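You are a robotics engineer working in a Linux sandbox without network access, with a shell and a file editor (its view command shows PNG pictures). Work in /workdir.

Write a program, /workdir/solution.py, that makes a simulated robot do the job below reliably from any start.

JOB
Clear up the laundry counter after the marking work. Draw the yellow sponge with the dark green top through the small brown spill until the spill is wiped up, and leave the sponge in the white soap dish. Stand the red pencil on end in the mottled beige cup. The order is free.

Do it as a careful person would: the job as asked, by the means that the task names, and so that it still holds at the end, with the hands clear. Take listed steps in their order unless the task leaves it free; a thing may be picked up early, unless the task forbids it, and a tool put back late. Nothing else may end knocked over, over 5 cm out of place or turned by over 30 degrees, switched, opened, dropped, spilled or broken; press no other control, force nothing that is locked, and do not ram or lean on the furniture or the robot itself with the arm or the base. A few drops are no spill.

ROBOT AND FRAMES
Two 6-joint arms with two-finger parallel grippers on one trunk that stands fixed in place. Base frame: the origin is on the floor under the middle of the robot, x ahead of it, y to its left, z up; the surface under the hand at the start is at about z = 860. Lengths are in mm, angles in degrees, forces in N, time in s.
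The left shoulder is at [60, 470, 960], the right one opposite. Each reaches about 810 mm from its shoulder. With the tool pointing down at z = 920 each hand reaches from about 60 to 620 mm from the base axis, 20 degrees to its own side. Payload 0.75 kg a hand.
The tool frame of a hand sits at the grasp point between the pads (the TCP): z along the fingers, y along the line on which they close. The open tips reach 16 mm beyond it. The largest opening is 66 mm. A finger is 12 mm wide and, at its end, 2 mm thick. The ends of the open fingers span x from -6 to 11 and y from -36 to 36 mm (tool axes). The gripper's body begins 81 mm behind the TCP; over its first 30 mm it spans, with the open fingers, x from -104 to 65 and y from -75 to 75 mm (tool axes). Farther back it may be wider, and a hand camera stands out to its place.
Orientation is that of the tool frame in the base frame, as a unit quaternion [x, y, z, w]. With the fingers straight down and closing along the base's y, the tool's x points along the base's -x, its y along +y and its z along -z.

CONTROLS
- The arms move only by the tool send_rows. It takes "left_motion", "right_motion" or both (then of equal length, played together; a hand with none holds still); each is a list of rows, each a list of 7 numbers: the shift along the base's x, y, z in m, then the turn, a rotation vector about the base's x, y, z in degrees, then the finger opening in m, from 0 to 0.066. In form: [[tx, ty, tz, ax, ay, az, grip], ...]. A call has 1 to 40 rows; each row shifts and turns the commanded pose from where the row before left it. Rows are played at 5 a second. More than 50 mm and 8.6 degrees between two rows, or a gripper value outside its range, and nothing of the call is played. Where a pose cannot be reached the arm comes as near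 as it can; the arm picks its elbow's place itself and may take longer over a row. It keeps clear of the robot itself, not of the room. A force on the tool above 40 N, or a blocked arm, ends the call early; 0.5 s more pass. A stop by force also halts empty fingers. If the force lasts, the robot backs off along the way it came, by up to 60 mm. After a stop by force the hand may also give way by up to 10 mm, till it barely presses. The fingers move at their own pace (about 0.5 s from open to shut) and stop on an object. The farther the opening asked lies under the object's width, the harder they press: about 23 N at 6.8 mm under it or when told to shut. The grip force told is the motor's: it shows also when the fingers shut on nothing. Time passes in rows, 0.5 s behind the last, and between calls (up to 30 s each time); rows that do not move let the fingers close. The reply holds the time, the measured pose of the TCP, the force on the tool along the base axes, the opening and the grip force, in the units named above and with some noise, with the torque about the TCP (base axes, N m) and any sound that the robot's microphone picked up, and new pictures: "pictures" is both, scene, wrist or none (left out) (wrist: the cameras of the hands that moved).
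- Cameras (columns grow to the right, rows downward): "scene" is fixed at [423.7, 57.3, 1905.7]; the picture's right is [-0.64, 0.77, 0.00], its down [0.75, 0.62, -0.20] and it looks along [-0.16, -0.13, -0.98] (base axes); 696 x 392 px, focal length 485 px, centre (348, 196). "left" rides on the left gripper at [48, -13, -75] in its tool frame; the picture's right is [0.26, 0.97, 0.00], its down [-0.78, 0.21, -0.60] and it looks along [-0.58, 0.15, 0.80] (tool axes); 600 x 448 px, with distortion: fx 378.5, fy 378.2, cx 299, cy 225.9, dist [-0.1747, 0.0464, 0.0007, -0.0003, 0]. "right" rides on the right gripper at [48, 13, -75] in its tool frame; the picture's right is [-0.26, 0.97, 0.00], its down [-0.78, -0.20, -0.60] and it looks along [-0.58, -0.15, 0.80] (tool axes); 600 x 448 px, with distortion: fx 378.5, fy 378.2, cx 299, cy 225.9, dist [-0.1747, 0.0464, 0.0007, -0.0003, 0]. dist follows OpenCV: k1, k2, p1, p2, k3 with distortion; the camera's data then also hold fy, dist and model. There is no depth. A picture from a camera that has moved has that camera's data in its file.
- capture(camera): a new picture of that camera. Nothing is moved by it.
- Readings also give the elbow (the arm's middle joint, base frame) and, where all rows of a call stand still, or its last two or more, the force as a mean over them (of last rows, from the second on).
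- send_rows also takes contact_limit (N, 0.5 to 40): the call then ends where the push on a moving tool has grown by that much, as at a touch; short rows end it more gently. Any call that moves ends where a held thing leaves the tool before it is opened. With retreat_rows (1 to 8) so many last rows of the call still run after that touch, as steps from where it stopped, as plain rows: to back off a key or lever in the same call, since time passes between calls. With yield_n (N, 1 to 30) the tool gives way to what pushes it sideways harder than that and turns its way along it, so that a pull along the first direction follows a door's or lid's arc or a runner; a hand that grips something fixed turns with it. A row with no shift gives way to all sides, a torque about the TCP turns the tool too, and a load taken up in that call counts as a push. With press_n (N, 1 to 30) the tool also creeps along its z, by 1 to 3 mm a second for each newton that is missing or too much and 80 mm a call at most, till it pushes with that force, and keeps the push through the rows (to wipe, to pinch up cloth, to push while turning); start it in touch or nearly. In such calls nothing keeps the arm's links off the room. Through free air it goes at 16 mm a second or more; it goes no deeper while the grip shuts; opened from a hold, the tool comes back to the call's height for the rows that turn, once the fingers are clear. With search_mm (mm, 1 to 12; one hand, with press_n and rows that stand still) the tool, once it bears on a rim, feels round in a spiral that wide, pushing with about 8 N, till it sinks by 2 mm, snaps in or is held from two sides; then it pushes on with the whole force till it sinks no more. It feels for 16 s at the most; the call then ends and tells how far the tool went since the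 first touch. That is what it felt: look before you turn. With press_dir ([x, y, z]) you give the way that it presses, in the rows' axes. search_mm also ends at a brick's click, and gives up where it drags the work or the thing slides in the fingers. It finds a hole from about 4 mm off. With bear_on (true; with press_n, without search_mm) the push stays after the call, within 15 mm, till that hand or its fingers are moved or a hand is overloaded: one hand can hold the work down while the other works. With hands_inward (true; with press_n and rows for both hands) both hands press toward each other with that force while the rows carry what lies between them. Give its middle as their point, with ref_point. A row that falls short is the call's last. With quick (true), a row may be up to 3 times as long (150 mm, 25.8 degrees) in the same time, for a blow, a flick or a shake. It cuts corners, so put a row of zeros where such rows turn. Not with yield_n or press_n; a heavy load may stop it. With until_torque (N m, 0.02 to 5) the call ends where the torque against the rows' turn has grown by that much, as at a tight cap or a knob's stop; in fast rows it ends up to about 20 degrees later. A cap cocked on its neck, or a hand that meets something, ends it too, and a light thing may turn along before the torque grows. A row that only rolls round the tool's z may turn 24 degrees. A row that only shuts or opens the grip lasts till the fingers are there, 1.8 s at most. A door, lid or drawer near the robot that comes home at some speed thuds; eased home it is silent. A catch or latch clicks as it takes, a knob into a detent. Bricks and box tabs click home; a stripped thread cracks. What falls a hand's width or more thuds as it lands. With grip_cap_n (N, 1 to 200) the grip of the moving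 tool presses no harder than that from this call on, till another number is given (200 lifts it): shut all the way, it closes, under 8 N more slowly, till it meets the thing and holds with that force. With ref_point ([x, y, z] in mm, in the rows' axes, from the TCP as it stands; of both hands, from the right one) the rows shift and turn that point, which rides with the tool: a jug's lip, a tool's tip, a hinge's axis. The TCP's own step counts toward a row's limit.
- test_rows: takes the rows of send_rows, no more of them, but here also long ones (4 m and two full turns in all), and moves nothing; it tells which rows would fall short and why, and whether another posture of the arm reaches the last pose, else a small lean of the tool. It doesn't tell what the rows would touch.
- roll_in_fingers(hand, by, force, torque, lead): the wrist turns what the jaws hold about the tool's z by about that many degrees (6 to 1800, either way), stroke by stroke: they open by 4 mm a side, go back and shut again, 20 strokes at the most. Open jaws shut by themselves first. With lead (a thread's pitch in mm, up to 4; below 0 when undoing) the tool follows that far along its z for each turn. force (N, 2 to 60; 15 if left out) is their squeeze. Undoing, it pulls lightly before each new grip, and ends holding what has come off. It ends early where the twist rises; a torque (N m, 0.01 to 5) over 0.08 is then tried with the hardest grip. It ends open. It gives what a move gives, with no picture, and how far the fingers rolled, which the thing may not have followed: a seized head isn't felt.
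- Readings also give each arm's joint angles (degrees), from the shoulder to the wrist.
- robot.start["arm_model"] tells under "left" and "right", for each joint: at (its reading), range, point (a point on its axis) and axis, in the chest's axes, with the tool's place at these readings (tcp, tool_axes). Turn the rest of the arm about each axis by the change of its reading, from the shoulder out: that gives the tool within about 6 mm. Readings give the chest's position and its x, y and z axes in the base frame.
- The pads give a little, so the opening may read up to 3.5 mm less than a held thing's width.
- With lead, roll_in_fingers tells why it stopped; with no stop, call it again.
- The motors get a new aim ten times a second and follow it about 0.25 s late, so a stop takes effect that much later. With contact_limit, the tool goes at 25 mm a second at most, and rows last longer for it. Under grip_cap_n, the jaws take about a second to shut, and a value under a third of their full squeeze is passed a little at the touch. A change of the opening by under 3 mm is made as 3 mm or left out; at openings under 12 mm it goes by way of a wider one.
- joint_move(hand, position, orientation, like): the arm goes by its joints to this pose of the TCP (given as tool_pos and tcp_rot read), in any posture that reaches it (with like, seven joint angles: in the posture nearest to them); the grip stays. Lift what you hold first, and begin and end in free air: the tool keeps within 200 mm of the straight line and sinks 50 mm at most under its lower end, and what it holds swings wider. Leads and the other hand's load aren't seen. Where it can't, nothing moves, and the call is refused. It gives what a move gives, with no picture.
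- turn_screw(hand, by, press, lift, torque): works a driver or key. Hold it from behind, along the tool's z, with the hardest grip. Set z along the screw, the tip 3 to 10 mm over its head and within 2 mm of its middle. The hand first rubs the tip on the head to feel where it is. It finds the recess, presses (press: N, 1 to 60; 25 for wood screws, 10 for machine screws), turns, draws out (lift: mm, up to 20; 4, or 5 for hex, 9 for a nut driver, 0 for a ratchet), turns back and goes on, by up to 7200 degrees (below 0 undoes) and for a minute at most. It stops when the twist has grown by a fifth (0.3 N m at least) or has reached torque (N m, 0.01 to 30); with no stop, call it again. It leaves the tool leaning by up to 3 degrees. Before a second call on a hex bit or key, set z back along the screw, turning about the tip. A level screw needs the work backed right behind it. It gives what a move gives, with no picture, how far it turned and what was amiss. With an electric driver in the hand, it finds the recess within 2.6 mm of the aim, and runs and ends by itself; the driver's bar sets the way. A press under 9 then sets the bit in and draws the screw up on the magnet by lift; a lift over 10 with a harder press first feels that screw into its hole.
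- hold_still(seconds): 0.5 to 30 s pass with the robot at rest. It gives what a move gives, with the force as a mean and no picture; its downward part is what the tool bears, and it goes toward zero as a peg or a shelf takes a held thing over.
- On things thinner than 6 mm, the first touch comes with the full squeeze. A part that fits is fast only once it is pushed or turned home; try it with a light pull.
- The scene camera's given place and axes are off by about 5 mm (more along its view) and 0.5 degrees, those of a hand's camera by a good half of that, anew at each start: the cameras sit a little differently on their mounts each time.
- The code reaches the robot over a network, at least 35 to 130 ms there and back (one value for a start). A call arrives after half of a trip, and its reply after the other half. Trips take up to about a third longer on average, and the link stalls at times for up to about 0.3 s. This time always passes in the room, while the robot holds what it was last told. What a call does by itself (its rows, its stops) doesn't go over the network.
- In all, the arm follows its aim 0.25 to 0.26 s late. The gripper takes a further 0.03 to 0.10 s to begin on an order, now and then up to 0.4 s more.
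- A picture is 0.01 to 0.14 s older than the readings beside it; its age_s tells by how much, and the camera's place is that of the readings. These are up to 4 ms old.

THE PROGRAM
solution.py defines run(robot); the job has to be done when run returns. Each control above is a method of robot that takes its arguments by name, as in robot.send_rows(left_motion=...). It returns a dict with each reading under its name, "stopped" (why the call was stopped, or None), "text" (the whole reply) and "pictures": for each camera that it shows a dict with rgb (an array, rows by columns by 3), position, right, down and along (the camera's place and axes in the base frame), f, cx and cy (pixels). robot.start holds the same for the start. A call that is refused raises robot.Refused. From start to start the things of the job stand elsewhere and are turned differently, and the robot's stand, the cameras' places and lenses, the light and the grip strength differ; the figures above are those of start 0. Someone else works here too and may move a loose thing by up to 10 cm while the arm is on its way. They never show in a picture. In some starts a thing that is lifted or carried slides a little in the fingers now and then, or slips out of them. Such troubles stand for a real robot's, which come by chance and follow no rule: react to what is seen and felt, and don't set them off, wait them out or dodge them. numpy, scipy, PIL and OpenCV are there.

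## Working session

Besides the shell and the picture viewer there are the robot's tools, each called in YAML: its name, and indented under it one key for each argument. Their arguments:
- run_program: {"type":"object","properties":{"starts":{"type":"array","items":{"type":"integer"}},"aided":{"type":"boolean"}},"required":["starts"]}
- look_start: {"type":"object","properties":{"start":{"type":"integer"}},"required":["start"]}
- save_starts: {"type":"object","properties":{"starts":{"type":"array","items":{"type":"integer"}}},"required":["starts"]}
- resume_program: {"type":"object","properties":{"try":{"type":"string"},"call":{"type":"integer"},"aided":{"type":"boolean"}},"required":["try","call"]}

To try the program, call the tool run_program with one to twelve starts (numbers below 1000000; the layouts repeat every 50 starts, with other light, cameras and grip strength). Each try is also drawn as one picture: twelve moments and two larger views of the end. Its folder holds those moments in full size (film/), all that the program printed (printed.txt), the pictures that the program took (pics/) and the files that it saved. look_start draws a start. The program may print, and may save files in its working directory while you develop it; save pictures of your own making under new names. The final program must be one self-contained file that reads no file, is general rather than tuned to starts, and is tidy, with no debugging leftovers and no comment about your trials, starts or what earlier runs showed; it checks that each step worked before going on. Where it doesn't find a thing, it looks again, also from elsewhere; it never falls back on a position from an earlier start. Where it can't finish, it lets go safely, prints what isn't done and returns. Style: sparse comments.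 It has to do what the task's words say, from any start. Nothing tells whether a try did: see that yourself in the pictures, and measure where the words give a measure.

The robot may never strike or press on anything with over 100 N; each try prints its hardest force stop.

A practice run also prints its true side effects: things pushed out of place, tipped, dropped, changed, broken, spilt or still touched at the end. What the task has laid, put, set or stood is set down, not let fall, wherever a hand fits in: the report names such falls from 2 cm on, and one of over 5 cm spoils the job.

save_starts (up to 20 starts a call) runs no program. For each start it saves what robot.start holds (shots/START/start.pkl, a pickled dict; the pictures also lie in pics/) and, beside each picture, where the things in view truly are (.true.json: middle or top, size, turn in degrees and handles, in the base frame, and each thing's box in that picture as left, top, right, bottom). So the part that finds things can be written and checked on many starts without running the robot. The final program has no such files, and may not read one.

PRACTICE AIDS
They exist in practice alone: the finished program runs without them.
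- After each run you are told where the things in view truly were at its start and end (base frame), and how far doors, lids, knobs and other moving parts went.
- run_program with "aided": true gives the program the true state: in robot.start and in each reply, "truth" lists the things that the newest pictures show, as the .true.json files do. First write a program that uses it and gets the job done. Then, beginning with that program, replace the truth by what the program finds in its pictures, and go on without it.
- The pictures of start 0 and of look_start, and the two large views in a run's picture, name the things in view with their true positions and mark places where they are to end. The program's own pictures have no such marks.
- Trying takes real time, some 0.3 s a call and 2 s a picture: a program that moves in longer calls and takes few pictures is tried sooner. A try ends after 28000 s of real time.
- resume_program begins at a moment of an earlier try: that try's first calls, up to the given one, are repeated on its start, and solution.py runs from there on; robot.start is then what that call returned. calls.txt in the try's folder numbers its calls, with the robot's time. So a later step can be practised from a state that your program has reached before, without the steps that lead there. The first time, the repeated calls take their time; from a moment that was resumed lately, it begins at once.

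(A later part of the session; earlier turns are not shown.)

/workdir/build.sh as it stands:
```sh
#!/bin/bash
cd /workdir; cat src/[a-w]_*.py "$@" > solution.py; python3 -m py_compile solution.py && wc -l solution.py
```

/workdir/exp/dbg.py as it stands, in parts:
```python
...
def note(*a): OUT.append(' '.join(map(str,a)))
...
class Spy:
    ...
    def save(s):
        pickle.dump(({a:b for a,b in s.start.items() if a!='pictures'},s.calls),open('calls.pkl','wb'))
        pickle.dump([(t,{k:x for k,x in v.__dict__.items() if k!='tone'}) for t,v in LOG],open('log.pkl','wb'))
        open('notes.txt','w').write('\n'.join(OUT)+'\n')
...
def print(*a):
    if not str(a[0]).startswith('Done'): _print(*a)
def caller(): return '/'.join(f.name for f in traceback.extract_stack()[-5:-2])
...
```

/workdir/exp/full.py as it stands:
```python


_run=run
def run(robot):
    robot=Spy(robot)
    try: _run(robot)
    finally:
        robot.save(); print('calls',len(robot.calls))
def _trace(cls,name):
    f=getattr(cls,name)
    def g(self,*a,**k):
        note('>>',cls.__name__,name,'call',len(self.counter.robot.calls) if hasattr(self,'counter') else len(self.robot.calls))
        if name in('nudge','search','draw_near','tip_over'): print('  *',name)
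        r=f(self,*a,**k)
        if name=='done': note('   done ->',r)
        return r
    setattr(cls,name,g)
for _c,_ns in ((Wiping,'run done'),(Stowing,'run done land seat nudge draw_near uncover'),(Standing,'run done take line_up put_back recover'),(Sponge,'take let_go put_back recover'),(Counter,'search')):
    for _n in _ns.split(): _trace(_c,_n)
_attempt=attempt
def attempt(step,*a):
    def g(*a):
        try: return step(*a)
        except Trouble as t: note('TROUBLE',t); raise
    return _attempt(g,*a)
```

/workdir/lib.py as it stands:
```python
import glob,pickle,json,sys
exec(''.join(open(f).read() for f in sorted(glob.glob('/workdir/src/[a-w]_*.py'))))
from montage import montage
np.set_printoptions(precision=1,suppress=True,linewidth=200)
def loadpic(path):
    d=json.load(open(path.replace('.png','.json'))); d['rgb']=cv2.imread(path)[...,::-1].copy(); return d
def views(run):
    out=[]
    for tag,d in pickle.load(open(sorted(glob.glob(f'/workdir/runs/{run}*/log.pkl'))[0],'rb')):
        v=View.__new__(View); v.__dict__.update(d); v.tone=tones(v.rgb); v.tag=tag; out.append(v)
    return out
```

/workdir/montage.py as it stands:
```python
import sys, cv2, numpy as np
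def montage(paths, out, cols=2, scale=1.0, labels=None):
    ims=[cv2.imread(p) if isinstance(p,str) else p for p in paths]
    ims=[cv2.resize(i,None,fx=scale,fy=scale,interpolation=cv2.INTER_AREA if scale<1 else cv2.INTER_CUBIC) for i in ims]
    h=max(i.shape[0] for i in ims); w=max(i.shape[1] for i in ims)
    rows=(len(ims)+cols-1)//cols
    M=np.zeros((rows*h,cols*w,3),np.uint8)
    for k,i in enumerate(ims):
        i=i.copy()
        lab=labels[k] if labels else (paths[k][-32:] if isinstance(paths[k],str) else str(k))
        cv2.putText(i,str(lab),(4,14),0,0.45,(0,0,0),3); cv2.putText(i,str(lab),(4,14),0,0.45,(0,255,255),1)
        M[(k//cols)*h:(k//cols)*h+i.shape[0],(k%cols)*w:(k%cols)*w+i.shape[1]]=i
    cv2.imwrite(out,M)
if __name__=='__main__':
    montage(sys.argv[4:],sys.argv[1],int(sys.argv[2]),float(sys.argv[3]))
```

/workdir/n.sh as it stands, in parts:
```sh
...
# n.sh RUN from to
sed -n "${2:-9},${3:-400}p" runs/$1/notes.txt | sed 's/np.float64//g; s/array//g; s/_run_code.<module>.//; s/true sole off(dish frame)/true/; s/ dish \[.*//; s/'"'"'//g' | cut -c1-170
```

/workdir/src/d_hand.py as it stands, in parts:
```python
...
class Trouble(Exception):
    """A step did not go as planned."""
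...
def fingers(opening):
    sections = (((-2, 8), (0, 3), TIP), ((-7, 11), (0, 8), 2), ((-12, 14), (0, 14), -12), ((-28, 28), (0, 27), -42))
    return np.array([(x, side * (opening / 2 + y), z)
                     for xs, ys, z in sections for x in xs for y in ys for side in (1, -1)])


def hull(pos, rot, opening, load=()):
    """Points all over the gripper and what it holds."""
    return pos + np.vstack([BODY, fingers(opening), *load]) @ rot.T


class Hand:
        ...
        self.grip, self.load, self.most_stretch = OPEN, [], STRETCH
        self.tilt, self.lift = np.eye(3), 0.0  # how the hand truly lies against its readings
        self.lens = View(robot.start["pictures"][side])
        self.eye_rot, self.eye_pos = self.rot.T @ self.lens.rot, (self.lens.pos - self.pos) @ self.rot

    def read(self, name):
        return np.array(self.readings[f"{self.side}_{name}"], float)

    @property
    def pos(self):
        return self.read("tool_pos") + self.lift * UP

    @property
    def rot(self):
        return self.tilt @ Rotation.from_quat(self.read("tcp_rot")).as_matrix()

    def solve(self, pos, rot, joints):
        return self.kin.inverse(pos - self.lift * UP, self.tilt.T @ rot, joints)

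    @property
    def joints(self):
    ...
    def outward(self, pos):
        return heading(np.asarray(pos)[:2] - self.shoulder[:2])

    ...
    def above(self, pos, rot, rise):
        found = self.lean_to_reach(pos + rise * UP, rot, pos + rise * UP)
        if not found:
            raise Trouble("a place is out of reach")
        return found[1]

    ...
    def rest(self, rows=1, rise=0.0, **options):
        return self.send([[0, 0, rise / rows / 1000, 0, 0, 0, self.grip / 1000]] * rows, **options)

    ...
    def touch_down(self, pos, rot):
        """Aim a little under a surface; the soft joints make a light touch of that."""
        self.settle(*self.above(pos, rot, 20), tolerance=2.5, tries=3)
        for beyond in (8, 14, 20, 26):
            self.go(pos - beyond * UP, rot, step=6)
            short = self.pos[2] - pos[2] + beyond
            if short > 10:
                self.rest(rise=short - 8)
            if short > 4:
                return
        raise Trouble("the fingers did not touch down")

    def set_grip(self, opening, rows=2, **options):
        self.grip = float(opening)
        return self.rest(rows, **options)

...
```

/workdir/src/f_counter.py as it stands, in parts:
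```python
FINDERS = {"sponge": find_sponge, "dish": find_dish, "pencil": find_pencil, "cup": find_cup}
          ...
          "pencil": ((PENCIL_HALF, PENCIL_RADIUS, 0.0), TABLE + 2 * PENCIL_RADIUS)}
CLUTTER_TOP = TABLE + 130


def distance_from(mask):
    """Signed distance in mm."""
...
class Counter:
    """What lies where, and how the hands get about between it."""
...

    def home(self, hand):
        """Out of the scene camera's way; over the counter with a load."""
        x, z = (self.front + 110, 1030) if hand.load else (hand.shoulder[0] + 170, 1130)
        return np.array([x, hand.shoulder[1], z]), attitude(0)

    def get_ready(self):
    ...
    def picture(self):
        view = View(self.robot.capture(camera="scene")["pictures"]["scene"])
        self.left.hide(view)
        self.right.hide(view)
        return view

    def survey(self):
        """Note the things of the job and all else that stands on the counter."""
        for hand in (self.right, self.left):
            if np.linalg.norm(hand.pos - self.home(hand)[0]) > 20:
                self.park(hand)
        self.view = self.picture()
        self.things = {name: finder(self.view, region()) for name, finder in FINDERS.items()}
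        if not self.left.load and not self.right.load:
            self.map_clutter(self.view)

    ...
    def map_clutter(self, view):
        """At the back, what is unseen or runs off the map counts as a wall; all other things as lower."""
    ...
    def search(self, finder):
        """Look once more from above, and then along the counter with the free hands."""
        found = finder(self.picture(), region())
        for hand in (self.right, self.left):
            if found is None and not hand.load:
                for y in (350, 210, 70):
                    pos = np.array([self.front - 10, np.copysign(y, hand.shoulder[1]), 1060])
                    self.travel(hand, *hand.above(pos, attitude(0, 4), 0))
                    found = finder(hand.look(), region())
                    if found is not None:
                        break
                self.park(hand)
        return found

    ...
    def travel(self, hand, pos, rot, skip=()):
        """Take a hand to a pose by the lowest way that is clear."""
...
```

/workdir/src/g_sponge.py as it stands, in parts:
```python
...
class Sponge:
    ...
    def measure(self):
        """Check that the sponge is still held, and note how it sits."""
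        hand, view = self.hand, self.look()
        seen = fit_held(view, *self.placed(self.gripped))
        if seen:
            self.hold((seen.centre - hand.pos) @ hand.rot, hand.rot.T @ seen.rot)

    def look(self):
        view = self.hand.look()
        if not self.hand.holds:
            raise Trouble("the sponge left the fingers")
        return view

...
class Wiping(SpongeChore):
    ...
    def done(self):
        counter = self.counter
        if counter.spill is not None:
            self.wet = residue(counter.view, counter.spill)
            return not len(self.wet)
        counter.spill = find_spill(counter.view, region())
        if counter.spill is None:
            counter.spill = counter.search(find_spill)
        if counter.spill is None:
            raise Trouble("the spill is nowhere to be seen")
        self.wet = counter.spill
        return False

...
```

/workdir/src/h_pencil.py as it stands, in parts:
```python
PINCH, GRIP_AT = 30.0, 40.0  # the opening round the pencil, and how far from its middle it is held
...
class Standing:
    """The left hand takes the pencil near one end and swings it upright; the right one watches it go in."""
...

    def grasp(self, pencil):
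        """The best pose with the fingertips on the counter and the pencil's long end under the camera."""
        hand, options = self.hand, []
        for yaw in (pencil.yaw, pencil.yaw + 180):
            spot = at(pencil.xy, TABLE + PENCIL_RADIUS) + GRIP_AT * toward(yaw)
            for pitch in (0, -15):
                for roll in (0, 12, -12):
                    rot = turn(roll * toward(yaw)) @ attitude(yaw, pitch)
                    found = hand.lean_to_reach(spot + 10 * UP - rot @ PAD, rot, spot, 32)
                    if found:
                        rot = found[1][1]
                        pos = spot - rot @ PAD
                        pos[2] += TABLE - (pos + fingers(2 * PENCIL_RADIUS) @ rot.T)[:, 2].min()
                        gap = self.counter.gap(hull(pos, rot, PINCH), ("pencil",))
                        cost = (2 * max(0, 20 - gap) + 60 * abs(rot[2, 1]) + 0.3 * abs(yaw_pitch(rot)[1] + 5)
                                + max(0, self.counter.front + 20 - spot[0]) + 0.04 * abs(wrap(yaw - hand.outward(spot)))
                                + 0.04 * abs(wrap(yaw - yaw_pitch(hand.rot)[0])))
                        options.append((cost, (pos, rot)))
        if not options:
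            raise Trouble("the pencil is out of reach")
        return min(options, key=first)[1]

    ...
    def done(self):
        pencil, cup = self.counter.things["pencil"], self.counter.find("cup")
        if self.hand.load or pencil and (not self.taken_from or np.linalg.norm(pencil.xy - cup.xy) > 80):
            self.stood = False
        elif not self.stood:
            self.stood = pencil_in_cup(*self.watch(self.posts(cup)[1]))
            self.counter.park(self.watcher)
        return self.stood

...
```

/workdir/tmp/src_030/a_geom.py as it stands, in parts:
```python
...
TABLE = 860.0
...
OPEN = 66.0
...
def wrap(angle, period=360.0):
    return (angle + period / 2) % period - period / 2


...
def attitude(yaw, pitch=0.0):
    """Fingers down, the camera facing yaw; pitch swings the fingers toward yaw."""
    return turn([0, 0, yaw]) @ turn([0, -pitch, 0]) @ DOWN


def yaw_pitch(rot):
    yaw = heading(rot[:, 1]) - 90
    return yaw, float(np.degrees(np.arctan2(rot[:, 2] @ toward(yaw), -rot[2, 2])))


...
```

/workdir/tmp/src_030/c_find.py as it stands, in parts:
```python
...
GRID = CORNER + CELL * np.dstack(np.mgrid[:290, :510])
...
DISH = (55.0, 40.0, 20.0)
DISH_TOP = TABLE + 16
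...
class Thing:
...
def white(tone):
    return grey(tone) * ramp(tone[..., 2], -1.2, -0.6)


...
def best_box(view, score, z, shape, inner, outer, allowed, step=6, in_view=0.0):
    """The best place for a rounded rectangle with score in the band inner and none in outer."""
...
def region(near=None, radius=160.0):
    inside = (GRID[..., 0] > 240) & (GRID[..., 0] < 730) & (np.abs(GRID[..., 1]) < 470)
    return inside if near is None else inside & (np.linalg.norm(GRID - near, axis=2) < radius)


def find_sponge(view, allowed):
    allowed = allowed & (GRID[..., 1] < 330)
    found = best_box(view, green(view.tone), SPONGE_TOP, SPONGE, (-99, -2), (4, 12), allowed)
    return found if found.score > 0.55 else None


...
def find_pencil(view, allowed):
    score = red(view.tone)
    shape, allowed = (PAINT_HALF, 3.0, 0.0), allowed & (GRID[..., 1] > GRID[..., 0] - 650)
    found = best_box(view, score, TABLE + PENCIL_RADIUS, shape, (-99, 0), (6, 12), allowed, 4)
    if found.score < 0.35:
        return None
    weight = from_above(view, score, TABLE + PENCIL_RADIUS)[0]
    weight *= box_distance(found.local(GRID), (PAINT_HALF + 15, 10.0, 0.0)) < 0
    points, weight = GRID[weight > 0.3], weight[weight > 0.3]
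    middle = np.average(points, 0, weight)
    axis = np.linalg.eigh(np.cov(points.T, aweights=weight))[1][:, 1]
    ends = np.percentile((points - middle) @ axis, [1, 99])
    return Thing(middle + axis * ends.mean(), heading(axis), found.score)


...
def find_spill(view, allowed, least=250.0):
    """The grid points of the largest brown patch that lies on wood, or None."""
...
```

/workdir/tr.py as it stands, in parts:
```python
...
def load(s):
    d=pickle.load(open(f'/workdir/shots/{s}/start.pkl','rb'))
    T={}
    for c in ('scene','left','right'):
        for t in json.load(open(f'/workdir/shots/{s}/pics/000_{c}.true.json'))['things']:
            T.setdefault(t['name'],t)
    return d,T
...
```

```bash
cd /workdir && python - <<'EOF'
p='src/d_hand.py'; s=open(p).read()
s=s.replace('''            if short > 10:
                self.rest(rise=short - 8)
''','''            ease = short - (4.5 if self.read("ft_force")[2] > 20 else 8)
            if ease > 2:
                self.rest(rise=ease)
''')
open(p,'w').write(s)
p='src/c_find.py'; s=open(p).read()
s=s.replace("    if found.score < 0.35:\n","    if found.score < 0.5:\n"); open(p,'w').write(s)
p='src/h_pencil.py'; s=open(p).read()
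old=s[s.index("                        gap = self.counter.gap(hull(pos, rot, PINCH), (\"pencil\",))"):s.index("        if not options:\n            raise Trouble(\"the pencil is out of reach\")")]
new='''                        options.append((self.grasp_cost(pos, rot), (pos, rot)))
'''
s=s.replace(old,new)
s=s.replace('''    def grasp(self, pencil):
''','''    def grasp_cost(self, pos, rot):
        """A fingertip that goes down beyond the counter's edge would catch on it."""
        hand, (yaw, pitch) = self.hand, yaw_pitch(rot)
        gap = self.counter.gap(hull(pos, rot, PINCH), ("pencil",))
        tips = pos + fingers(PINCH) @ rot.T
        beyond = self.counter.front + 14 - tips[tips[:, 2] < TABLE + 2, 0].min()
        return (2 * max(0, 20 - gap) + 2 * max(0, beyond) + 60 * abs(rot[2, 1]) + 0.3 * abs(pitch + 5)
                + 0.04 * abs(wrap(yaw - hand.outward(pos))) + 0.04 * abs(wrap(yaw - yaw_pitch(hand.rot)[0])))

    def grasp(self, pencil):
''')
s=s.replace('''        if self.hand.load or pencil and (not self.taken_from or np.linalg.norm(pencil.xy - cup.xy) > 80):
''','''        lying = pencil and pencil.score > 0.7 and (not self.taken_from or np.linalg.norm(pencil.xy - cup.xy) > 80)
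        if self.hand.load or lying:
''')
open(p,'w').write(s)
EOF
cat > q7.py <<'EOF'
from lib import *
from tr import *
class R:
    def __init__(s,d): s.start=d
d,T=load(31); C=Counter(R(d)); C.front=278; S=Standing(C)
for xy,yaw in (((298,82),76),((290,82),90),((300,200),90),((340,82),0),((400,100),40)):
    p,r=S.grasp(Thing(xy,yaw)); print(xy,yaw,p,yaw_pitch(r),np.degrees(r[2,1]).round())
EOF
python q7.py; ./build.sh exp/dbg.py exp/full.py
```

```text
(298, 82) 76 [309.1 126.5 876. ] (76.0, -15.000000000000002) 0.0
(290, 82) 90 [292.4  39.  877.2] (-90.00000000000001, -2.787041362877817e-16) -12.0
(300, 200) 90 [302.4 157.  877.2] (-90.00000000000001, -2.787041362877817e-16) -12.0
(340, 82) 0 [383.  82. 876.] (0.0, 0.0) 0.0
(400, 100) 40 [432.9 127.6 876. ] (40.0, 0.0) 0.0
1915 solution.py
```

```bash
cd /workdir && grep -h -o "Trouble: .*" runs/02[1-9]*/printed.txt runs/03[05]*/printed.txt | sort | uniq -c | sort -rn; grep -l "left the fingers" runs/*/printed.txt; grep "fit_held" runs/03[05]*/notes.txt runs/028*/notes.txt | awk -F'shift' '{print $1 $2}' | sed 's/notes.txt://; s/fit_held//' | awk '{k=$1; $1=""; a[k]=a[k] " |" $0} END{for(k in a) print k a[k]}' | sed 's/ 0\.[0-9]* |/ |/g; s/ 1\.0 |/ |/g' | sort | cut -c6-260
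```

```text
     22 Trouble: the sponge is not where it was.
     18 Trouble: the cup is not where it was.
     10 Trouble: the sponge is out of reach.
     10 Trouble: the dish is not where it was.
      8 Trouble: the arm was stopped on its way.
      5 Trouble: the sponge is nowhere to be seen.
      5 Trouble: the dish is out of reach.
      4 Trouble: there is no place to look from.
      2 Trouble: the sponge does not lie in the dish.
      2 Trouble: the sponge clings to the fingers.
      2 Trouble: the fingers missed the pencil.
      2 Trouble: the dish has been moved.
      2 Trouble: the arm was stopped on its way
      1 Trouble: the sponge left the fingers.
      1 Trouble: the dish is not where it was
      1 Trouble: the dish has been moved
runs/024_start10/printed.txt
runs/027_start4/printed.txt
028_start1/ | None | None | None
028_start10/ | [ 4.4 -0.1 -3.6] [-0. -1.9 2.1] | [ 4.1 0.5 -3.3] [-0.5 -2.4 3.1] | [ 4.3 0.1 -3.2] [-0.8 -2.5 2.6] | [ 2.1 -0.1 -1.9] [ 1. -1.4 1.8] | [ 2. -0. -1.9] [ 0.8 -1.3 0.9] 1.0
028_start15/ | None | None | None | [ 0.3 0.7 -2.9] [-1.3 -1.1 0.3] | [ 0.4 0.6 -2.9] [-1.5 -1.1 -0.1] 1.02
028_start24/ | [ 5.1 -0.3 -3. ] [-0.6 -2.8 0.8] | [ 4.9 -0.3 -2.8] [-0.8 -2.9 1.1] | [ 5. -0.2 -2.8] [-0.6 -2.9 1. ] 0.78
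028_start25/ | None | None | None | [-1.7 0.5 0. ] [-0.5 -1.4 0.5] | [-1.9 0.8 0.6] [-0.6 -2.1 1. ] 1.0
028_start29/ | [10.7 -1.1 -1.7] [-0.6 -2.1 0.8] | [ 9.6 -0.6 -1. ] [-0.7 -2.1 0.9] | [ 9.6 -0.6 -1.3] [-1. -2. 0.6] | [ 0.4 0.1 -1.1] [-0.5 -1.1 -0.1] | [ 0.3 0.1 -1. ] [-0.7 -1.1 -0.2] 1.0
030_start12/ | [ 2.8 1.6 -7.2] [-1.1 -2.8 -2.1] | [ 3.3 1.5 -7.2] [-1.1 -3.1 -2. ] | [ 3. 1.8 -6.2] [-0.8 -4.5 -1.4] | [ 0.2 1.2 -3.7] [-2.4 -1.2 -1.9] | [ 0.3 1.1 -3.7] [-2.4 -1.4 -1.4] 0.98
030_start17/ | [-0.2 -0.6 -4.6] [0.7 0.9 0.5] | [-0.6 -0.1 -4.5] [0. 0.5 0.8] | [-0.5 -0.3 -4.5] [0. 0.5 0.6] | [-1.8 1.1 -0.6] [1.7 0.3 0.2] | [-1.7 0.7 -1.2] [ 1.6 -0.2 0.3] 0.95
030_start18/ | [ 3. 0.3 -5.3] [-1.7 -2.1 -0.1] | [ 2.8 0.6 -4.7] [-1.9 -2.7 0.7] | [ 3. 0.7 -5.2] [-2. -2.1 0.7] | [ 1.9 0.9 -4.1] [-2.5 -0.3 -1.4] | [ 1.8 1. -4.1] [-2.9 -0.2 -0.9] 0.98
030_start19/ | [ 2.1 -0.1 -4.5] [-0.1 -0.9 1.9] | [ 2. 0.3 -4.2] [-0.7 -1.5 2.9] | [ 2. 0.3 -4.1] [-0.9 -1.7 2.8] | [ 1.3 0.3 -3.1] [ 0.4 -0.7 2.3] | [ 1.4 0.2 -3.1] [ 0.3 -0.8 2.5] 0.98
030_start2/ | None | None | None | [-1. -0.4 -3.4] [ 1.4 -1.9 1.6] | [-1.3 -0.3 -3.5] [ 1.5 -1.8 0.8] 0.9
030_start20/ | [ 7.8 0. -2.1] [-0.1 -2.2 0.3] | [ 7.6 0.1 -1.9] [-0.1 -2.3 0.3] | [ 7.5 0.2 -1.8] [-0.3 -2.5 0.3] | [-1.1 0.2 -1.1] [-0.2 -0.5 1. ] | [-1.6 0.3 -1.1] [-0.2 -0.9 0.4] 0.98
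030_start21/ | [ 4.6 -0.2 1.2] [-2. -1.1 1.5] | [ 5. -0.5 1.2] [-1.3 -0.8 1.6] | [ 4.8 -0.5 1.5] [-1.6 -1.1 1.5] | [2.6 0.4 0.1] [-2. -1.2 1. ] | [2.6 0.4 0. ] [-2.1 -1. 1.2] 0.94
030_start3/ | [ 1.8 -0.2 -2.3] [-1.1 -2.8 -0.4] | [ 1.9 -0.2 -2.6] [-0.7 -2.5 -0.6] | [ 1.9 -0.2 -2.7] [-0.5 -2.2 -0.6] | [ 0.2 0.5 -1.8] [-1.1 -1.4 -0.7] | [-0.1 0.8 -2.1] [-1.9 -1.2 -1.1] 0.98
030_start5/ | [ 1.9 -0.2 -3. ] [-0.7 -2.9 1.3] | [ 1.8 -0.1 -2.5] [-1.2 -3.3 1.6] | [ 1.9 -0.2 -3. ] [-0.7 -2.8 1.3] | [ 0.4 0.3 -0.5] [-1.1 -0.1 0.3] | [-0.1 0.2 -0.3] [-0.8 -0.3 -0.1] 0.98
030_start9/ | None | None | None | [-0.2 0.5 -2.1] [-1.9 -0.2 0.2] | [-0.1 0.6 -2.3] [-2.1 -0.8 0.5] 0.98
035_start22/ | None | None | None | [ 0.6 0.1 -1.4] [-1.3 -0.4 0.3] | [ 0.8 0.4 -1.4] [-1.6 -0.7 1.1] 0.89
035_start23/ | None | None | None | [ 0.6 0.3 -1.3] [-0.4 -1.4 -0.6] | [ 0.8 0.3 -1.3] [-0.4 -1.5 -0.3] 1.0
035_start26/ | None | None | None | [ 0.6 0.2 -0.1] [ 0.7 -1.2 1.5] | [ 0.7 0.1 -0.4] [ 0.4 -0.9 1.4] 1.0
035_start27/ | [ 1.2 -0.4 -4.3] [ 0.2 -0.2 2.4] | [ 1.1 -0. -4.4] [-0.4 -0.7 2.6] | [ 1. 0.1 -4.5] [-0.5 -0.8 2.7] | [ 1.3 0.2 -2. ] [0. 0.2 1.2] | [ 1.3 0.1 -2. ] [0.1 0.2 0.7] 0.98
035_start28/ | [ 2.1 0.4 -4.2] [-1.4 -1.4 -0.3] | [ 2.3 0.5 -4.2] [-1.2 -1.2 0.2] | [ 2.2 0.6 -3.8] [-1.4 -2.2 0.5] | [-0.3 0.8 -4.4] [-2.5 0.3 -0.5] | [ 0.3 0.7 -3.9] [-1.9 -0.9 0.5] 0.98
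035_start30/ | [11.3 -0.4 -3.9] [-0.4 -2.4 1.2] | [11.6 -0.3 -8.4] [0.7 2.9 1.4] | None | [-1. -0.1 -1.5] [-0.2 -0.6 2.5] | [-0.8 -0.1 -1.6] [-0.2 -0.5 2.5] 0.93
035_start31/ | [ 0.5 0.6 -5.1] [-1.6 -2. -0.8] | [ 0.6 0.5 -5. ] [-1. -1.8 -0.2] | [ 0.7 0.4 -5.1] [-1.2 -1.8 -0.5] | [-0.5 0.6 -2. ] [-1.2 -1.6 -1. ] | [-0.3 0.5 -2. ] [-1.3 -1.7 -0.6] 1.0
035_start32/ | None | None | None | [ 2.9 -0.1 -2.5] [-1.8 -1. -0.5] 1.02 | [ 2.9 0.1 -2.5] [-1.1 -0.8 0.2] 1.0
035_start33/ | [ 5.1 -0.3 -4.3] [-0.7 -1.6 1.3] | [ 5.1 -0. -11. ] [1.1 6.5 1.6] | None | None | None
035_start34/ | [ 6.1 -0.4 0.2] [-0. -3.1 0.4] | [ 6. -0.6 -3.3] [0.3 1. 0.8] | None | [ 0. 0.6 -1.3] [-0.6 -1.7 -0.6] | [-0.2 0.6 -1.2] [-0.5 -1.9 -1. ] 0.98
```

```bash
cd /workdir && cat > exp/inject.py <<'EOF'


FAULTS={'Wiping':0.6,'Stowing':0.9,'Standing':0.5}
_now=[None]
_see=see_to
def see_to(chore,*a):
    _now[0]=type(chore).__name__; return _see(chore,*a)
_play2=Hand.play
def _pl2(self,poses,**k):
    if self.load and _now[0] in FAULTS and 'travel' in caller() and len(poses)>2:
        n=max(1,int(len(poses)*FAULTS.pop(_now[0]))); _play2(self,poses[:n],**k)
        g=self.grip; self.set_grip(OPEN,3); self.set_grip(g,3); print('  * dropped',_now[0],self.pos.round(),self.holds); note('DROP')
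        if not self.holds: return 'the held thing left the tool'
        return _play2(self,poses[n:],**k) if poses[n:] else None
    return _play2(self,poses,**k)
Hand.play=_pl2
EOF
./build.sh exp/dbg.py exp/full.py exp/inject.py
```

```text
1931 solution.py
```

run_program:
  starts: [36,38,39,8]

```text
start 36: the program ran to its end; ended at 368 s after 205 calls; force stops 0; side effects: none; picture: runs/036_start36/film.png
truly, at the start (base frame, mm): sponge middle [354.0, -45.0, 876.0]; soap dish middle [436.0, -191.0, 868.0], turned -19.0 degrees; eye pencil middle [310.0, 114.0, 864.0], turned 22.0 degrees; brush cup middle [397.0, 242.0, 905.0], turned 62.0 degrees; green wiping cloth middle [412.0, -372.0, 863.0], its own corners [[313.0, -268.0, 863.0], [307.0, -466.0, 863.0], [506.0, -472.0, 864.0], [512.0, -275.0, 865.0]], 100% lying open; ultrasonic cleaner start button middle [521.0, 370.0, 909.0], slid to -0.0 (shut 0.0, open 4.0)
truly, at the end (base frame, mm): sponge middle [515.0, -163.0, 880.0]; soap dish middle [516.0, -161.0, 868.0], turned -18.0 degrees; eye pencil middle [400.0, 224.0, 931.0], turned 118.0 degrees; brush cup middle [397.0, 242.0, 905.0], turned 62.0 degrees; green wiping cloth middle [412.0, -372.0, 863.0], its own corners [[313.0, -268.0, 863.0], [307.0, -466.0, 863.0], [506.0, -472.0, 864.0], [512.0, -275.0, 865.0]], 100% lying open; ultrasonic cleaner start button middle [521.0, 370.0, 909.0], slid to -0.0 (shut 0.0, open 4.0); towel warmer door middle [577.0, -611.0, 1059.0], turned to 0.0 degrees (shut 0.0, open 110.0); ultrasonic cleaner lid middle [608.0, 410.0, 984.0], turned to -0.0 degrees (shut 0.0, open 105.0); ultrasonic cleaner middle [592.0, 410.0, 920.0], turned -90.0 degrees
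truly, parts that move: ultrasonic cleaner start button slides from 0 (shut) to 4 (open) mm: -0 at the start, -0 to -0 on the way, -0 at the end; ultrasonic cleaner lid turns from 0 (shut) to 105 (open) degrees: -0 at the start, -0 to -0 on the way, -0 at the end; towel warmer door turns from 0 (shut) to 110 (open) degrees: 0 at the start, 0 to 0 on the way, 0 at the end; battery charger spring contact slides from 0 (shut) to 4 (open) mm: -0 at the start, -0 to -0 on the way, -0 at the end; cleaning cupboard right door turns from 0 (shut) to 100 (open) degrees: 0 at the start, 0 to 0 on the way, 0 at the end; hand vacuum power button slides from 0 (shut) to 2 (open) mm: -0 at the start, -0 to -0 on the way, -0 at the end
  * dropped Wiping [439.  12. 930.] False
Trouble: the arm was stopped on its way.
Trouble: the dish is not where it was.
  * dropped Stowing [ 506. -156.  949.] False
Trouble: the arm was stopped on its way.
  * dropped Standing [ 326.  120. 1047.] False
Trouble: the arm was stopped on its way.
calls 205

start 38: the program ran to its end; ended at 372 s after 181 calls; force stops 0; side effects: none; picture: runs/036_start38/film.png
truly, at the start (base frame, mm): sponge middle [402.0, -189.0, 876.0]; soap dish middle [556.0, -182.0, 868.0], turned -93.0 degrees; eye pencil middle [342.0, 84.0, 864.0], turned -46.0 degrees; brush cup middle [431.0, 220.0, 905.0], turned -143.0 degrees; ultrasonic cleaner start button middle [521.0, 320.0, 909.0], slid to -0.0 (shut 0.0, open 4.0); green wiping cloth middle [412.0, -422.0, 863.0], its own corners [[313.0, -318.0, 863.0], [307.0, -516.0, 863.0], [506.0, -522.0, 864.0], [512.0, -325.0, 865.0]], 100% lying open
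truly, at the end (base frame, mm): sponge middle [557.0, -179.0, 880.0]; soap dish middle [556.0, -182.0, 868.0], turned -93.0 degrees; eye pencil middle [436.0, 211.0, 923.0], turned -84.0 degrees; brush cup middle [431.0, 220.0, 905.0], turned -144.0 degrees; green wiping cloth middle [412.0, -422.0, 863.0], its own corners [[313.0, -318.0, 863.0], [307.0, -516.0, 863.0], [506.0, -522.0, 864.0], [512.0, -325.0, 865.0]], 100% lying open; mixing cup middle [420.0, 600.0, 903.0], turned -90.0 degrees; ultrasonic cleaner start button middle [521.0, 320.0, 909.0], slid to -0.0 (shut 0.0, open 4.0); towel warmer door middle [577.0, -661.0, 1059.0], turned to 0.0 degrees (shut 0.0, open 110.0); ultrasonic cleaner lid middle [608.0, 360.0, 984.0], turned to -0.0 degrees (shut 0.0, open 105.0); ultrasonic cleaner middle [592.0, 360.0, 920.0], turned -90.0 degrees
truly, parts that move: ultrasonic cleaner start button slides from 0 (shut) to 4 (open) mm: -0 at the start, -0 to -0 on the way, -0 at the end; ultrasonic cleaner lid turns from 0 (shut) to 105 (open) degrees: -0 at the start, -0 to -0 on the way, -0 at the end; towel warmer door turns from 0 (shut) to 110 (open) degrees: 0 at the start, 0 to 0 on the way, 0 at the end; hand vacuum power button slides from 0 (shut) to 2 (open) mm: -0 at the start, -0 to -0 on the way, -0 at the end; battery charger spring contact slides from 0 (shut) to 4 (open) mm: -0 at the start, -0 to -0 on the way, -0 at the end; cleaning cupboard right door turns from 0 (shut) to 100 (open) degrees: 0 at the start, 0 to 0 on the way, 0 at the end; cleaning cupboard left door turns from 0 (shut) to 100 (open) degrees: 0 at the start, 0 to 0 on the way, 0 at the end; sensor soap dispenser switch turns from -11 (shut) to 11 (open) degrees: -11 at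 the start, -11 to -11 on the way, -11 at the end
  * dropped Wiping [496. -91. 942.] False
Trouble: the arm was stopped on its way.
  * dropped Stowing [ 553. -178.  947.] False
Trouble: the arm was stopped on its way.
Trouble: the dish is not where it was.
Trouble: the dish is not where it was.
Trouble: the dish is not where it was.
Trouble: the dish is not where it was.
Trouble: the dish is not where it was.
  * dropped Standing [ 320.   64. 1017.] False
Trouble: the arm was stopped on its way.
Trouble: the cup is not where it was.
Not done: leaving the sponge in the soap dish.
calls 181

start 39: the program ran to its end; ended at 342 s after 197 calls; force stops 0; side effects: none; picture: runs/036_start39/film.png
truly, at the start (base frame, mm): sponge middle [479.0, -171.0, 876.0]; soap dish middle [631.0, -268.0, 868.0], turned 177.0 degrees; eye pencil middle [430.0, 148.0, 864.0], turned -24.0 degrees; brush cup middle [482.0, 276.0, 905.0], turned -138.0 degrees; ultrasonic cleaner start button middle [571.0, 320.0, 909.0], slid to -0.0 (shut 0.0, open 4.0)
truly, at the end (base frame, mm): sponge middle [629.0, -277.0, 880.0]; soap dish middle [630.0, -277.0, 868.0], turned 176.0 degrees; eye pencil middle [485.0, 257.0, 930.0], turned 107.0 degrees; brush cup middle [482.0, 276.0, 905.0], turned -137.0 degrees; green wiping cloth middle [462.0, -422.0, 863.0], its own corners [[363.0, -318.0, 863.0], [357.0, -516.0, 863.0], [556.0, -522.0, 864.0], [562.0, -325.0, 865.0]], 100% lying open; ultrasonic cleaner start button middle [571.0, 320.0, 909.0], slid to -0.0 (shut 0.0, open 4.0)
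truly, parts that move: ultrasonic cleaner start button slides from 0 (shut) to 4 (open) mm: -0 at the start, -0 to -0 on the way, -0 at the end; ultrasonic cleaner lid turns from 0 (shut) to 105 (open) degrees: -0 at the start, -0 to -0 on the way, -0 at the end; towel warmer door turns from 0 (shut) to 110 (open) degrees: 0 at the start, 0 to 0 on the way, 0 at the end; hand vacuum power button slides from 0 (shut) to 2 (open) mm: -0 at the start, -0 to -0 on the way, -0 at the end; cleaning cupboard right door turns from 0 (shut) to 100 (open) degrees: 0 at the start, 0 to 0 on the way, 0 at the end; battery charger spring contact slides from 0 (shut) to 4 (open) mm: -0 at the start, -0 to -0 on the way, -0 at the end
  * dropped Wiping [534. -84. 952.] False
Trouble: the arm was stopped on its way.
  * dropped Stowing [ 635. -269.  954.] False
Trouble: the arm was stopped on its way.
  * dropped Standing [ 406.  138. 1053.] False
Trouble: the arm was stopped on its way.
calls 197

start 8: the program ran to its end; ended at 351 s after 182 calls; force stops 0; side effects: none; picture: runs/036_start8/film.png
truly, at the start (base frame, mm): sponge middle [511.0, -101.0, 876.0]; soap dish middle [602.0, -253.0, 868.0], turned 15.0 degrees; eye pencil middle [434.0, 99.0, 864.0], turned 88.0 degrees; brush cup middle [380.0, 189.0, 905.0], turned 35.0 degrees; ultrasonic cleaner start button middle [521.0, 320.0, 909.0], slid to -0.0 (shut 0.0, open 4.0); green wiping cloth middle [412.0, -422.0, 863.0], its own corners [[313.0, -318.0, 863.0], [307.0, -516.0, 863.0], [506.0, -522.0, 864.0], [512.0, -325.0, 865.0]], 100% lying open
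truly, at the end (base frame, mm): sponge middle [599.0, -237.0, 888.0]; soap dish middle [602.0, -253.0, 868.0], turned 15.0 degrees; eye pencil middle [382.0, 195.0, 933.0], turned -166.0 degrees; brush cup middle [379.0, 189.0, 905.0], turned 34.0 degrees; mixing cup middle [420.0, 600.0, 903.0], turned -90.0 degrees; green wiping cloth middle [412.0, -422.0, 863.0], its own corners [[313.0, -318.0, 863.0], [307.0, -516.0, 863.0], [506.0, -522.0, 864.0], [512.0, -325.0, 865.0]], 100% lying open; ultrasonic cleaner start button middle [521.0, 320.0, 909.0], slid to -0.0 (shut 0.0, open 4.0); towel warmer door middle [577.0, -661.0, 1059.0], turned to 0.0 degrees (shut 0.0, open 110.0); ultrasonic cleaner lid middle [608.0, 360.0, 984.0], turned to -0.0 degrees (shut 0.0, open 105.0); ultrasonic cleaner middle [592.0, 360.0, 920.0], turned -90.0 degrees
truly, parts that move: ultrasonic cleaner start button slides from 0 (shut) to 4 (open) mm: -0 at the start, -0 to -0 on the way, -0 at the end; ultrasonic cleaner lid turns from 0 (shut) to 105 (open) degrees: -0 at the start, -0 to -0 on the way, -0 at the end; towel warmer door turns from 0 (shut) to 110 (open) degrees: 0 at the start, 0 to 0 on the way, 0 at the end; hand vacuum power button slides from 0 (shut) to 2 (open) mm: -0 at the start, -0 to -0 on the way, -0 at the end; battery charger spring contact slides from 0 (shut) to 4 (open) mm: -0 at the start, -0 to -0 on the way, -0 at the end; cleaning cupboard left door turns from 0 (shut) to 100 (open) degrees: 0 at the start, 0 to 0 on the way, 0 at the end
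  * dropped Wiping [527. -33. 918.] False
Trouble: the arm was stopped on its way.
  * dropped Stowing [ 601. -223.  938.] False
Trouble: the arm was stopped on its way.
Trouble: the dish is not where it was.
Trouble: the dish is not where it was.
Trouble: the dish is not where it was.
Trouble: the dish is not where it was.
Trouble: the dish is not where it was.
  * dropped Standing [ 358.  123. 1038.] False
Trouble: the arm was stopped on its way.
Not done: leaving the sponge in the soap dish.
calls 182
```

```bash
cd /workdir; for s in 38 8; do sed -n '/Stowing run/,/Standing done/p' runs/036_start$s/notes.txt | sed 's/np.float64//g; s/array//g' | sed -n '/DROP/,$p' | cut -c1-150 | head -24; done; python - <<'EOF'
from lib import *
for r in ('036_start38','036_start8','036_start36','036_start39'):
    V=views(r); L=open(f'runs/{r}/notes.txt').read().split('\n'); k=[i for i,l in enumerate(L) if l=='DROP'][1]
    k=int([l for l in L[k:] if l.endswith('scene')][0].split()[0]); print(r,k,{n:(lambda t:t and (t.xy,t.yaw,round(t.score,2)))(f(V[k],region())) for n,f in FINDERS.items() if n in('dish','sponge')})
EOF
```

```text
DROP
TROUBLE the arm was stopped on its way
>> Sponge recover call 86
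25 call 91 scene
>> Stowing done call 91
   done -> False
>> Stowing run call 91
>> Stowing uncover call 91
26 call 93 sight/glance/vantage right [ 247.6 -335.7  972.5] [89. 12.] 65.9 0.0
     fit_dish None
TROUBLE the dish is not where it was
>> Sponge recover call 93
27 call 98 scene
>> Stowing done call 98
   done -> False
>> Stowing run call 98
>> Stowing uncover call 98
28 call 100 sight/glance/vantage right [ 249.1 -337.8  974.9] [90. 12.] 65.9 0.1
     fit_dish {'yaw': (90.44), 'score': (0.75), 'centre': ([ 235.9, -248.1,  854. ]), 'tilt': ([-3.7,  0.3, -0. ])}
29 call 102 g/run/sight right [ 236.5 -243.3  925.5] [-270.   32.] 65.9 0.1
     close_dish None
TROUBLE the dish is not where it was
>> Sponge recover call 102
30 call 107 scene
DROP
TROUBLE the arm was stopped on its way
>> Sponge recover call 96
28 call 101 scene
>> Stowing done call 101
   done -> False
>> Stowing run call 101
>> Stowing uncover call 101
29 call 103 sight/glance/vantage right [ 243.8 -366.5  971.6] [90. 12.] 66.0 0.1
     fit_dish None
TROUBLE the dish is not where it was
>> Sponge recover call 103
30 call 108 scene
>> Stowing done call 108
   done -> False
>> Stowing run call 108
>> Stowing uncover call 108
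31 call 110 sight/glance/vantage right [ 245.3 -367.5  976.5] [89. 12.] 66.0 0.1
     fit_dish None
TROUBLE the dish is not where it was
>> Sponge recover call 110
32 call 115 scene
>> Stowing done call 115
   done -> False
036_start38 25 {'sponge': (array([ 558., -176.]), 90.0, 0.98), 'dish': (array([ 250., -256.]), 90.0, 0.58)}
036_start8 28 {'sponge': (array([ 602., -252.]), 6.0, 0.97), 'dish': (array([ 246., -286.]), 90.0, 0.6)}
036_start36 28 {'sponge': (array([ 518., -168.]), 162.0, 0.96), 'dish': None}
036_start39 25 {'sponge': (array([ 632., -266.]), 174.0, 0.95), 'dish': None}
```

```bash
cd /workdir && python - <<'EOF'
p='src/f_counter.py'; s=open(p).read()
s=s.replace('''    def home(self, hand):''','''    @property
    def area(self):
        return region() & (GRID[..., 0] > self.front - 4)

    def home(self, hand):''')
s=s.replace("finder(self.view, region())","finder(self.view, self.area)").replace("finder(self.picture(), region())","finder(self.picture(), self.area)").replace("finder(hand.look(), region())","finder(hand.look(), self.area)")
open(p,'w').write(s)
p='src/g_sponge.py'; s=open(p).read()
s=s.replace("find_spill(counter.view, region())","find_spill(counter.view, counter.area)"); open(p,'w').write(s)
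EOF
cat > q8.py <<'EOF'
from lib import *
import multiprocessing as mp
def b(r):
    V=[v for v in views(r.split('/')[-1]) if v.tag=='scene']; out=[]
    C=Counter.__new__(Counter); C.things={n:f(V[0],region()) for n,f in FINDERS.items()}; C.glimpsed=np.zeros((3,*GRID.shape[:2]),bool); C.map_clutter(V[0])
    for v in (V[0],V[-1]):
        d=best_box(v, white(v.tone), DISH_TOP - 4, DISH, (-99, -2), (4, 12), C.area, in_view=0.85); out.append(round(d.score,2))
    return C.front,*out
if __name__=='__main__':
    with mp.Pool(2) as P: A=np.array(P.map(b,sorted(glob.glob('runs/03[056]_*')+glob.glob('runs/028_*')))); np.set_printoptions(precision=2); print(A.T)
EOF
python q8.py
```

```text
[[326.   284.   270.   328.   280.   278.   276.   264.   278.   278.   286.   282.   276.   282.   336.   266.   284.   286.   282.   280.   332.   272.   278.   318.   274.   282.   282.   278.
  330.   278.  ]
 [  0.99   0.99   0.99   0.99   0.98   1.     0.97   0.98   1.     0.97   0.98   1.     0.99   0.99   0.99   0.99   0.99   0.98   0.99   0.99   0.99   0.99   0.97   0.99   0.98   0.99   0.99   0.99
    0.99   0.97]
 [  0.98   0.54   0.53   0.99   0.49   0.42   0.4    0.44   0.23   0.21   0.46   0.46   0.46   0.48   0.26   0.39   0.41   0.41   0.49   0.25   0.38   0.46   0.52   0.37   0.54   0.48   0.41   0.46
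    0.25   0.5 ]]
```

```bash
cd /workdir && sed -i '/^def find_dish/,/^def find_pencil/ s/found.score > 0.55/found.score > 0.68/' src/c_find.py && cat > exp/e23.py <<'EOF'


def run(robot):
    robot=Spy(robot); C=Counter(robot); C.get_ready(); base=dict(C.things); sp=find_spill(C.view,C.area)
    print({k:v.xy for k,v in base.items()},sp.mean(0))
    def finder(view,area):
        out={}
        for n,f in FINDERS.items():
            t=f(view,area)
            if t: out[n]=(int(np.linalg.norm(t.xy-base[n].xy)),round(t.score,2))
        s=find_spill(view,area)
        if s is not None: out['spill']=(int(np.linalg.norm(s.mean(0)-sp.mean(0))),len(s))
        print(view.pos.round(),out)
    try: C.search(finder)
    finally: robot.save()
EOF
./build.sh exp/dbg.py exp/e23.py
```

```text
1909 solution.py
```

run_program:
  starts: [1,24,33]

```text
start 1: the program ran to its end; ended at 59 s after 26 calls; force stops 0; side effects: bath sponge was laid on the spill, not wiped over it; picture: runs/037_start1/film.png
truly, at the start (base frame, mm): sponge middle [396.0, -84.0, 876.0]; soap dish middle [549.0, -108.0, 868.0], turned 129.0 degrees; eye pencil middle [455.0, 183.0, 864.0], turned -178.0 degrees; brush cup middle [536.0, 174.0, 905.0], turned 120.0 degrees; ultrasonic cleaner start button middle [571.0, 320.0, 909.0], slid to -0.0 (shut 0.0, open 4.0)
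truly, at the end (base frame, mm): sponge middle [396.0, -84.0, 876.0]; soap dish middle [549.0, -108.0, 868.0], turned 129.0 degrees; eye pencil middle [455.0, 183.0, 864.0], turned -178.0 degrees; brush cup middle [536.0, 174.0, 905.0], turned 120.0 degrees; green wiping cloth middle [462.0, -422.0, 863.0], its own corners [[363.0, -318.0, 863.0], [357.0, -516.0, 863.0], [556.0, -522.0, 864.0], [562.0, -325.0, 865.0]], 100% lying open
truly, parts that move: ultrasonic cleaner start button slides from 0 (shut) to 4 (open) mm: -0 at the start, -0 to -0 on the way, -0 at the end; ultrasonic cleaner lid turns from 0 (shut) to 105 (open) degrees: -0 at the start, -0 to -0 on the way, -0 at the end; towel warmer door turns from 0 (shut) to 110 (open) degrees: 0 at the start, 0 to 0 on the way, 0 at the end
{'sponge': array([392., -68.]), 'dish': array([544., -94.]), 'pencil': array([450.2, 194.1]), 'cup': array([528.8, 186.4])} [526.   34.6]
[ 394.  159. 1824.] {'sponge': (0, 0.98), 'dish': (0, 0.99), 'pencil': (0, 0.99), 'cup': (0, 0.91), 'spill': (0, 586)}
[ 261. -338. 1134.] {}
[ 260. -197. 1130.] {'sponge': (37, 0.69)}
[ 259.  -57. 1131.] {'sponge': (32, 0.97), 'dish': (33, 0.73)}
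[ 263.  339. 1128.] {}
[ 267.  199. 1123.] {'pencil': (15, 1.0), 'cup': (16, 0.63)}
[ 264.   58. 1124.] {'sponge': (22, 0.87), 'pencil': (35, 0.93), 'cup': (24, 0.5)}

start 24: the program ran to its end; ended at 59 s after 26 calls; force stops 0; side effects: bath sponge was laid on the spill, not wiped over it; picture: runs/037_start24/film.png
truly, at the start (base frame, mm): sponge middle [386.0, -20.0, 876.0]; soap dish middle [667.0, -138.0, 868.0], turned -26.0 degrees; eye pencil middle [404.0, 133.0, 864.0], turned 148.0 degrees; brush cup middle [410.0, 253.0, 905.0], turned -22.0 degrees; ultrasonic cleaner start button middle [571.0, 320.0, 909.0], slid to -0.0 (shut 0.0, open 4.0); ultrasonic cleaner lid middle [658.0, 360.0, 984.0], turned to -0.0 degrees (shut 0.0, open 105.0)
truly, at the end (base frame, mm): sponge middle [386.0, -20.0, 876.0]; soap dish middle [667.0, -138.0, 868.0], turned -26.0 degrees; eye pencil middle [404.0, 133.0, 864.0], turned 148.0 degrees; brush cup middle [410.0, 253.0, 905.0], turned -22.0 degrees; green wiping cloth middle [462.0, -422.0, 863.0], its own corners [[363.0, -318.0, 863.0], [357.0, -516.0, 863.0], [556.0, -522.0, 864.0], [562.0, -325.0, 865.0]], 100% lying open; mixing cup middle [470.0, 600.0, 903.0], turned -90.0 degrees; ultrasonic cleaner start button middle [571.0, 320.0, 909.0], slid to -0.0 (shut 0.0, open 4.0)
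truly, parts that move: ultrasonic cleaner start button slides from 0 (shut) to 4 (open) mm: -0 at the start, -0 to -0 on the way, -0 at the end; ultrasonic cleaner lid turns from 0 (shut) to 105 (open) degrees: -0 at the start, -0 to -0 on the way, -0 at the end; towel warmer door turns from 0 (shut) to 110 (open) degrees: 0 at the start, 0 to 0 on the way, 0 at the end
{'sponge': array([386., -16.]), 'dish': array([ 666., -132.]), 'pencil': array([402.7, 136.1]), 'cup': array([407.7, 255.9])} [530.2  25.2]
[ 625. -189. 1840.] {'sponge': (0, 0.92), 'dish': (0, 0.99), 'pencil': (0, 0.87), 'cup': (0, 0.65), 'spill': (0, 540)}
[ 265. -338. 1133.] {}
[ 268. -199. 1128.] {}
[ 266.  -55. 1131.] {'sponge': (15, 0.96), 'pencil': (34, 0.51)}
[ 262.  337. 1136.] {'pencil': (9, 0.61)}
[ 261.  197. 1134.] {'pencil': (8, 0.82), 'cup': (10, 0.79)}
[ 260.   55. 1134.] {'sponge': (4, 0.82), 'pencil': (12, 1.0)}

start 33: the program ran to its end; ended at 57 s after 26 calls; force stops 0; side effects: bath sponge was laid on the spill, not wiped over it; picture: runs/037_start33/film.png
truly, at the start (base frame, mm): sponge middle [381.0, -217.0, 876.0]; soap dish middle [602.0, -194.0, 868.0], turned -156.0 degrees; eye pencil middle [367.0, 97.0, 864.0], turned -13.0 degrees; brush cup middle [495.0, 81.0, 905.0], turned -117.0 degrees; ultrasonic cleaner start button middle [521.0, 270.0, 909.0], slid to -0.0 (shut 0.0, open 4.0); ultrasonic cleaner lid middle [608.0, 310.0, 984.0], turned to -0.0 degrees (shut 0.0, open 105.0)
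truly, at the end (base frame, mm): sponge middle [381.0, -217.0, 876.0]; soap dish middle [602.0, -194.0, 868.0], turned -156.0 degrees; eye pencil middle [367.0, 97.0, 864.0], turned -13.0 degrees; brush cup middle [495.0, 81.0, 905.0], turned -117.0 degrees; mixing cup middle [420.0, 550.0, 903.0], turned -90.0 degrees; green wiping cloth middle [412.0, -472.0, 863.0], its own corners [[313.0, -368.0, 863.0], [307.0, -566.0, 863.0], [506.0, -572.0, 864.0], [512.0, -375.0, 865.0]], 100% lying open; ultrasonic cleaner start button middle [521.0, 270.0, 909.0], slid to -0.0 (shut 0.0, open 4.0); towel warmer door middle [577.0, -711.0, 1059.0], turned to 0.0 degrees (shut 0.0, open 110.0); ultrasonic cleaner lid middle [608.0, 310.0, 984.0], turned to -0.0 degrees (shut 0.0, open 105.0)
truly, parts that move: ultrasonic cleaner start button slides from 0 (shut) to 4 (open) mm: -0 at the start, -0 to -0 on the way, -0 at the end; ultrasonic cleaner lid turns from 0 (shut) to 105 (open) degrees: -0 at the start, -0 to -0 on the way, -0 at the end; towel warmer door turns from 0 (shut) to 110 (open) degrees: 0 at the start, 0 to 0 on the way, 0 at the end
{'sponge': array([ 378., -216.]), 'dish': array([ 600., -190.]), 'pencil': array([360.4, 103.9]), 'cup': array([488.8,  85.1])} [476.4 -26.4]
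[ 536. -260. 1826.] {'sponge': (0, 0.98), 'dish': (0, 0.98), 'pencil': (0, 0.96), 'cup': (0, 0.59), 'spill': (0, 608)}
[ 207. -335. 1133.] {}
[ 206. -195. 1132.] {'sponge': (10, 0.67)}
[ 207.  -53. 1129.] {'pencil': (2, 1.0)}
[ 210.  337. 1133.] {}
[ 211.  197. 1128.] {'pencil': (42, 0.71)}
[ 208.   54. 1129.] {'pencil': (15, 0.99), 'cup': (15, 0.62)}
```

```bash
cd /workdir && python - <<'EOF'
p='src/f_counter.py'; s=open(p).read()
old=s[s.index("                for y in (350, 210, 70):"):s.index("                    found = finder(hand.look(), self.area)")]
new='''                for ahead, aside, pitch in LOOKOUTS:
                    pos = np.array([self.front + ahead, np.copysign(aside, hand.shoulder[1]), 1060])
                    self.travel(hand, *hand.above(pos, attitude(0, pitch), 0))
'''
s=s.replace(old,new)
s=s.replace("CLUTTER_TOP = TABLE + 130\n","""CLUTTER_TOP = TABLE + 130
LOOKOUTS = [(-10, 340, 4), (-10, 200, 4), (-10, 50, 4), (90, 30, 12), (90, 160, 12), (90, 290, 12),
            (190, 290, 16), (190, 170, 16), (170, 60, 18)]  # beyond the counter's edge, to the side, and pitch
""")
open(p,'w').write(s)
EOF
./build.sh exp/dbg.py exp/e23.py
```

```text
1911 solution.py
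```

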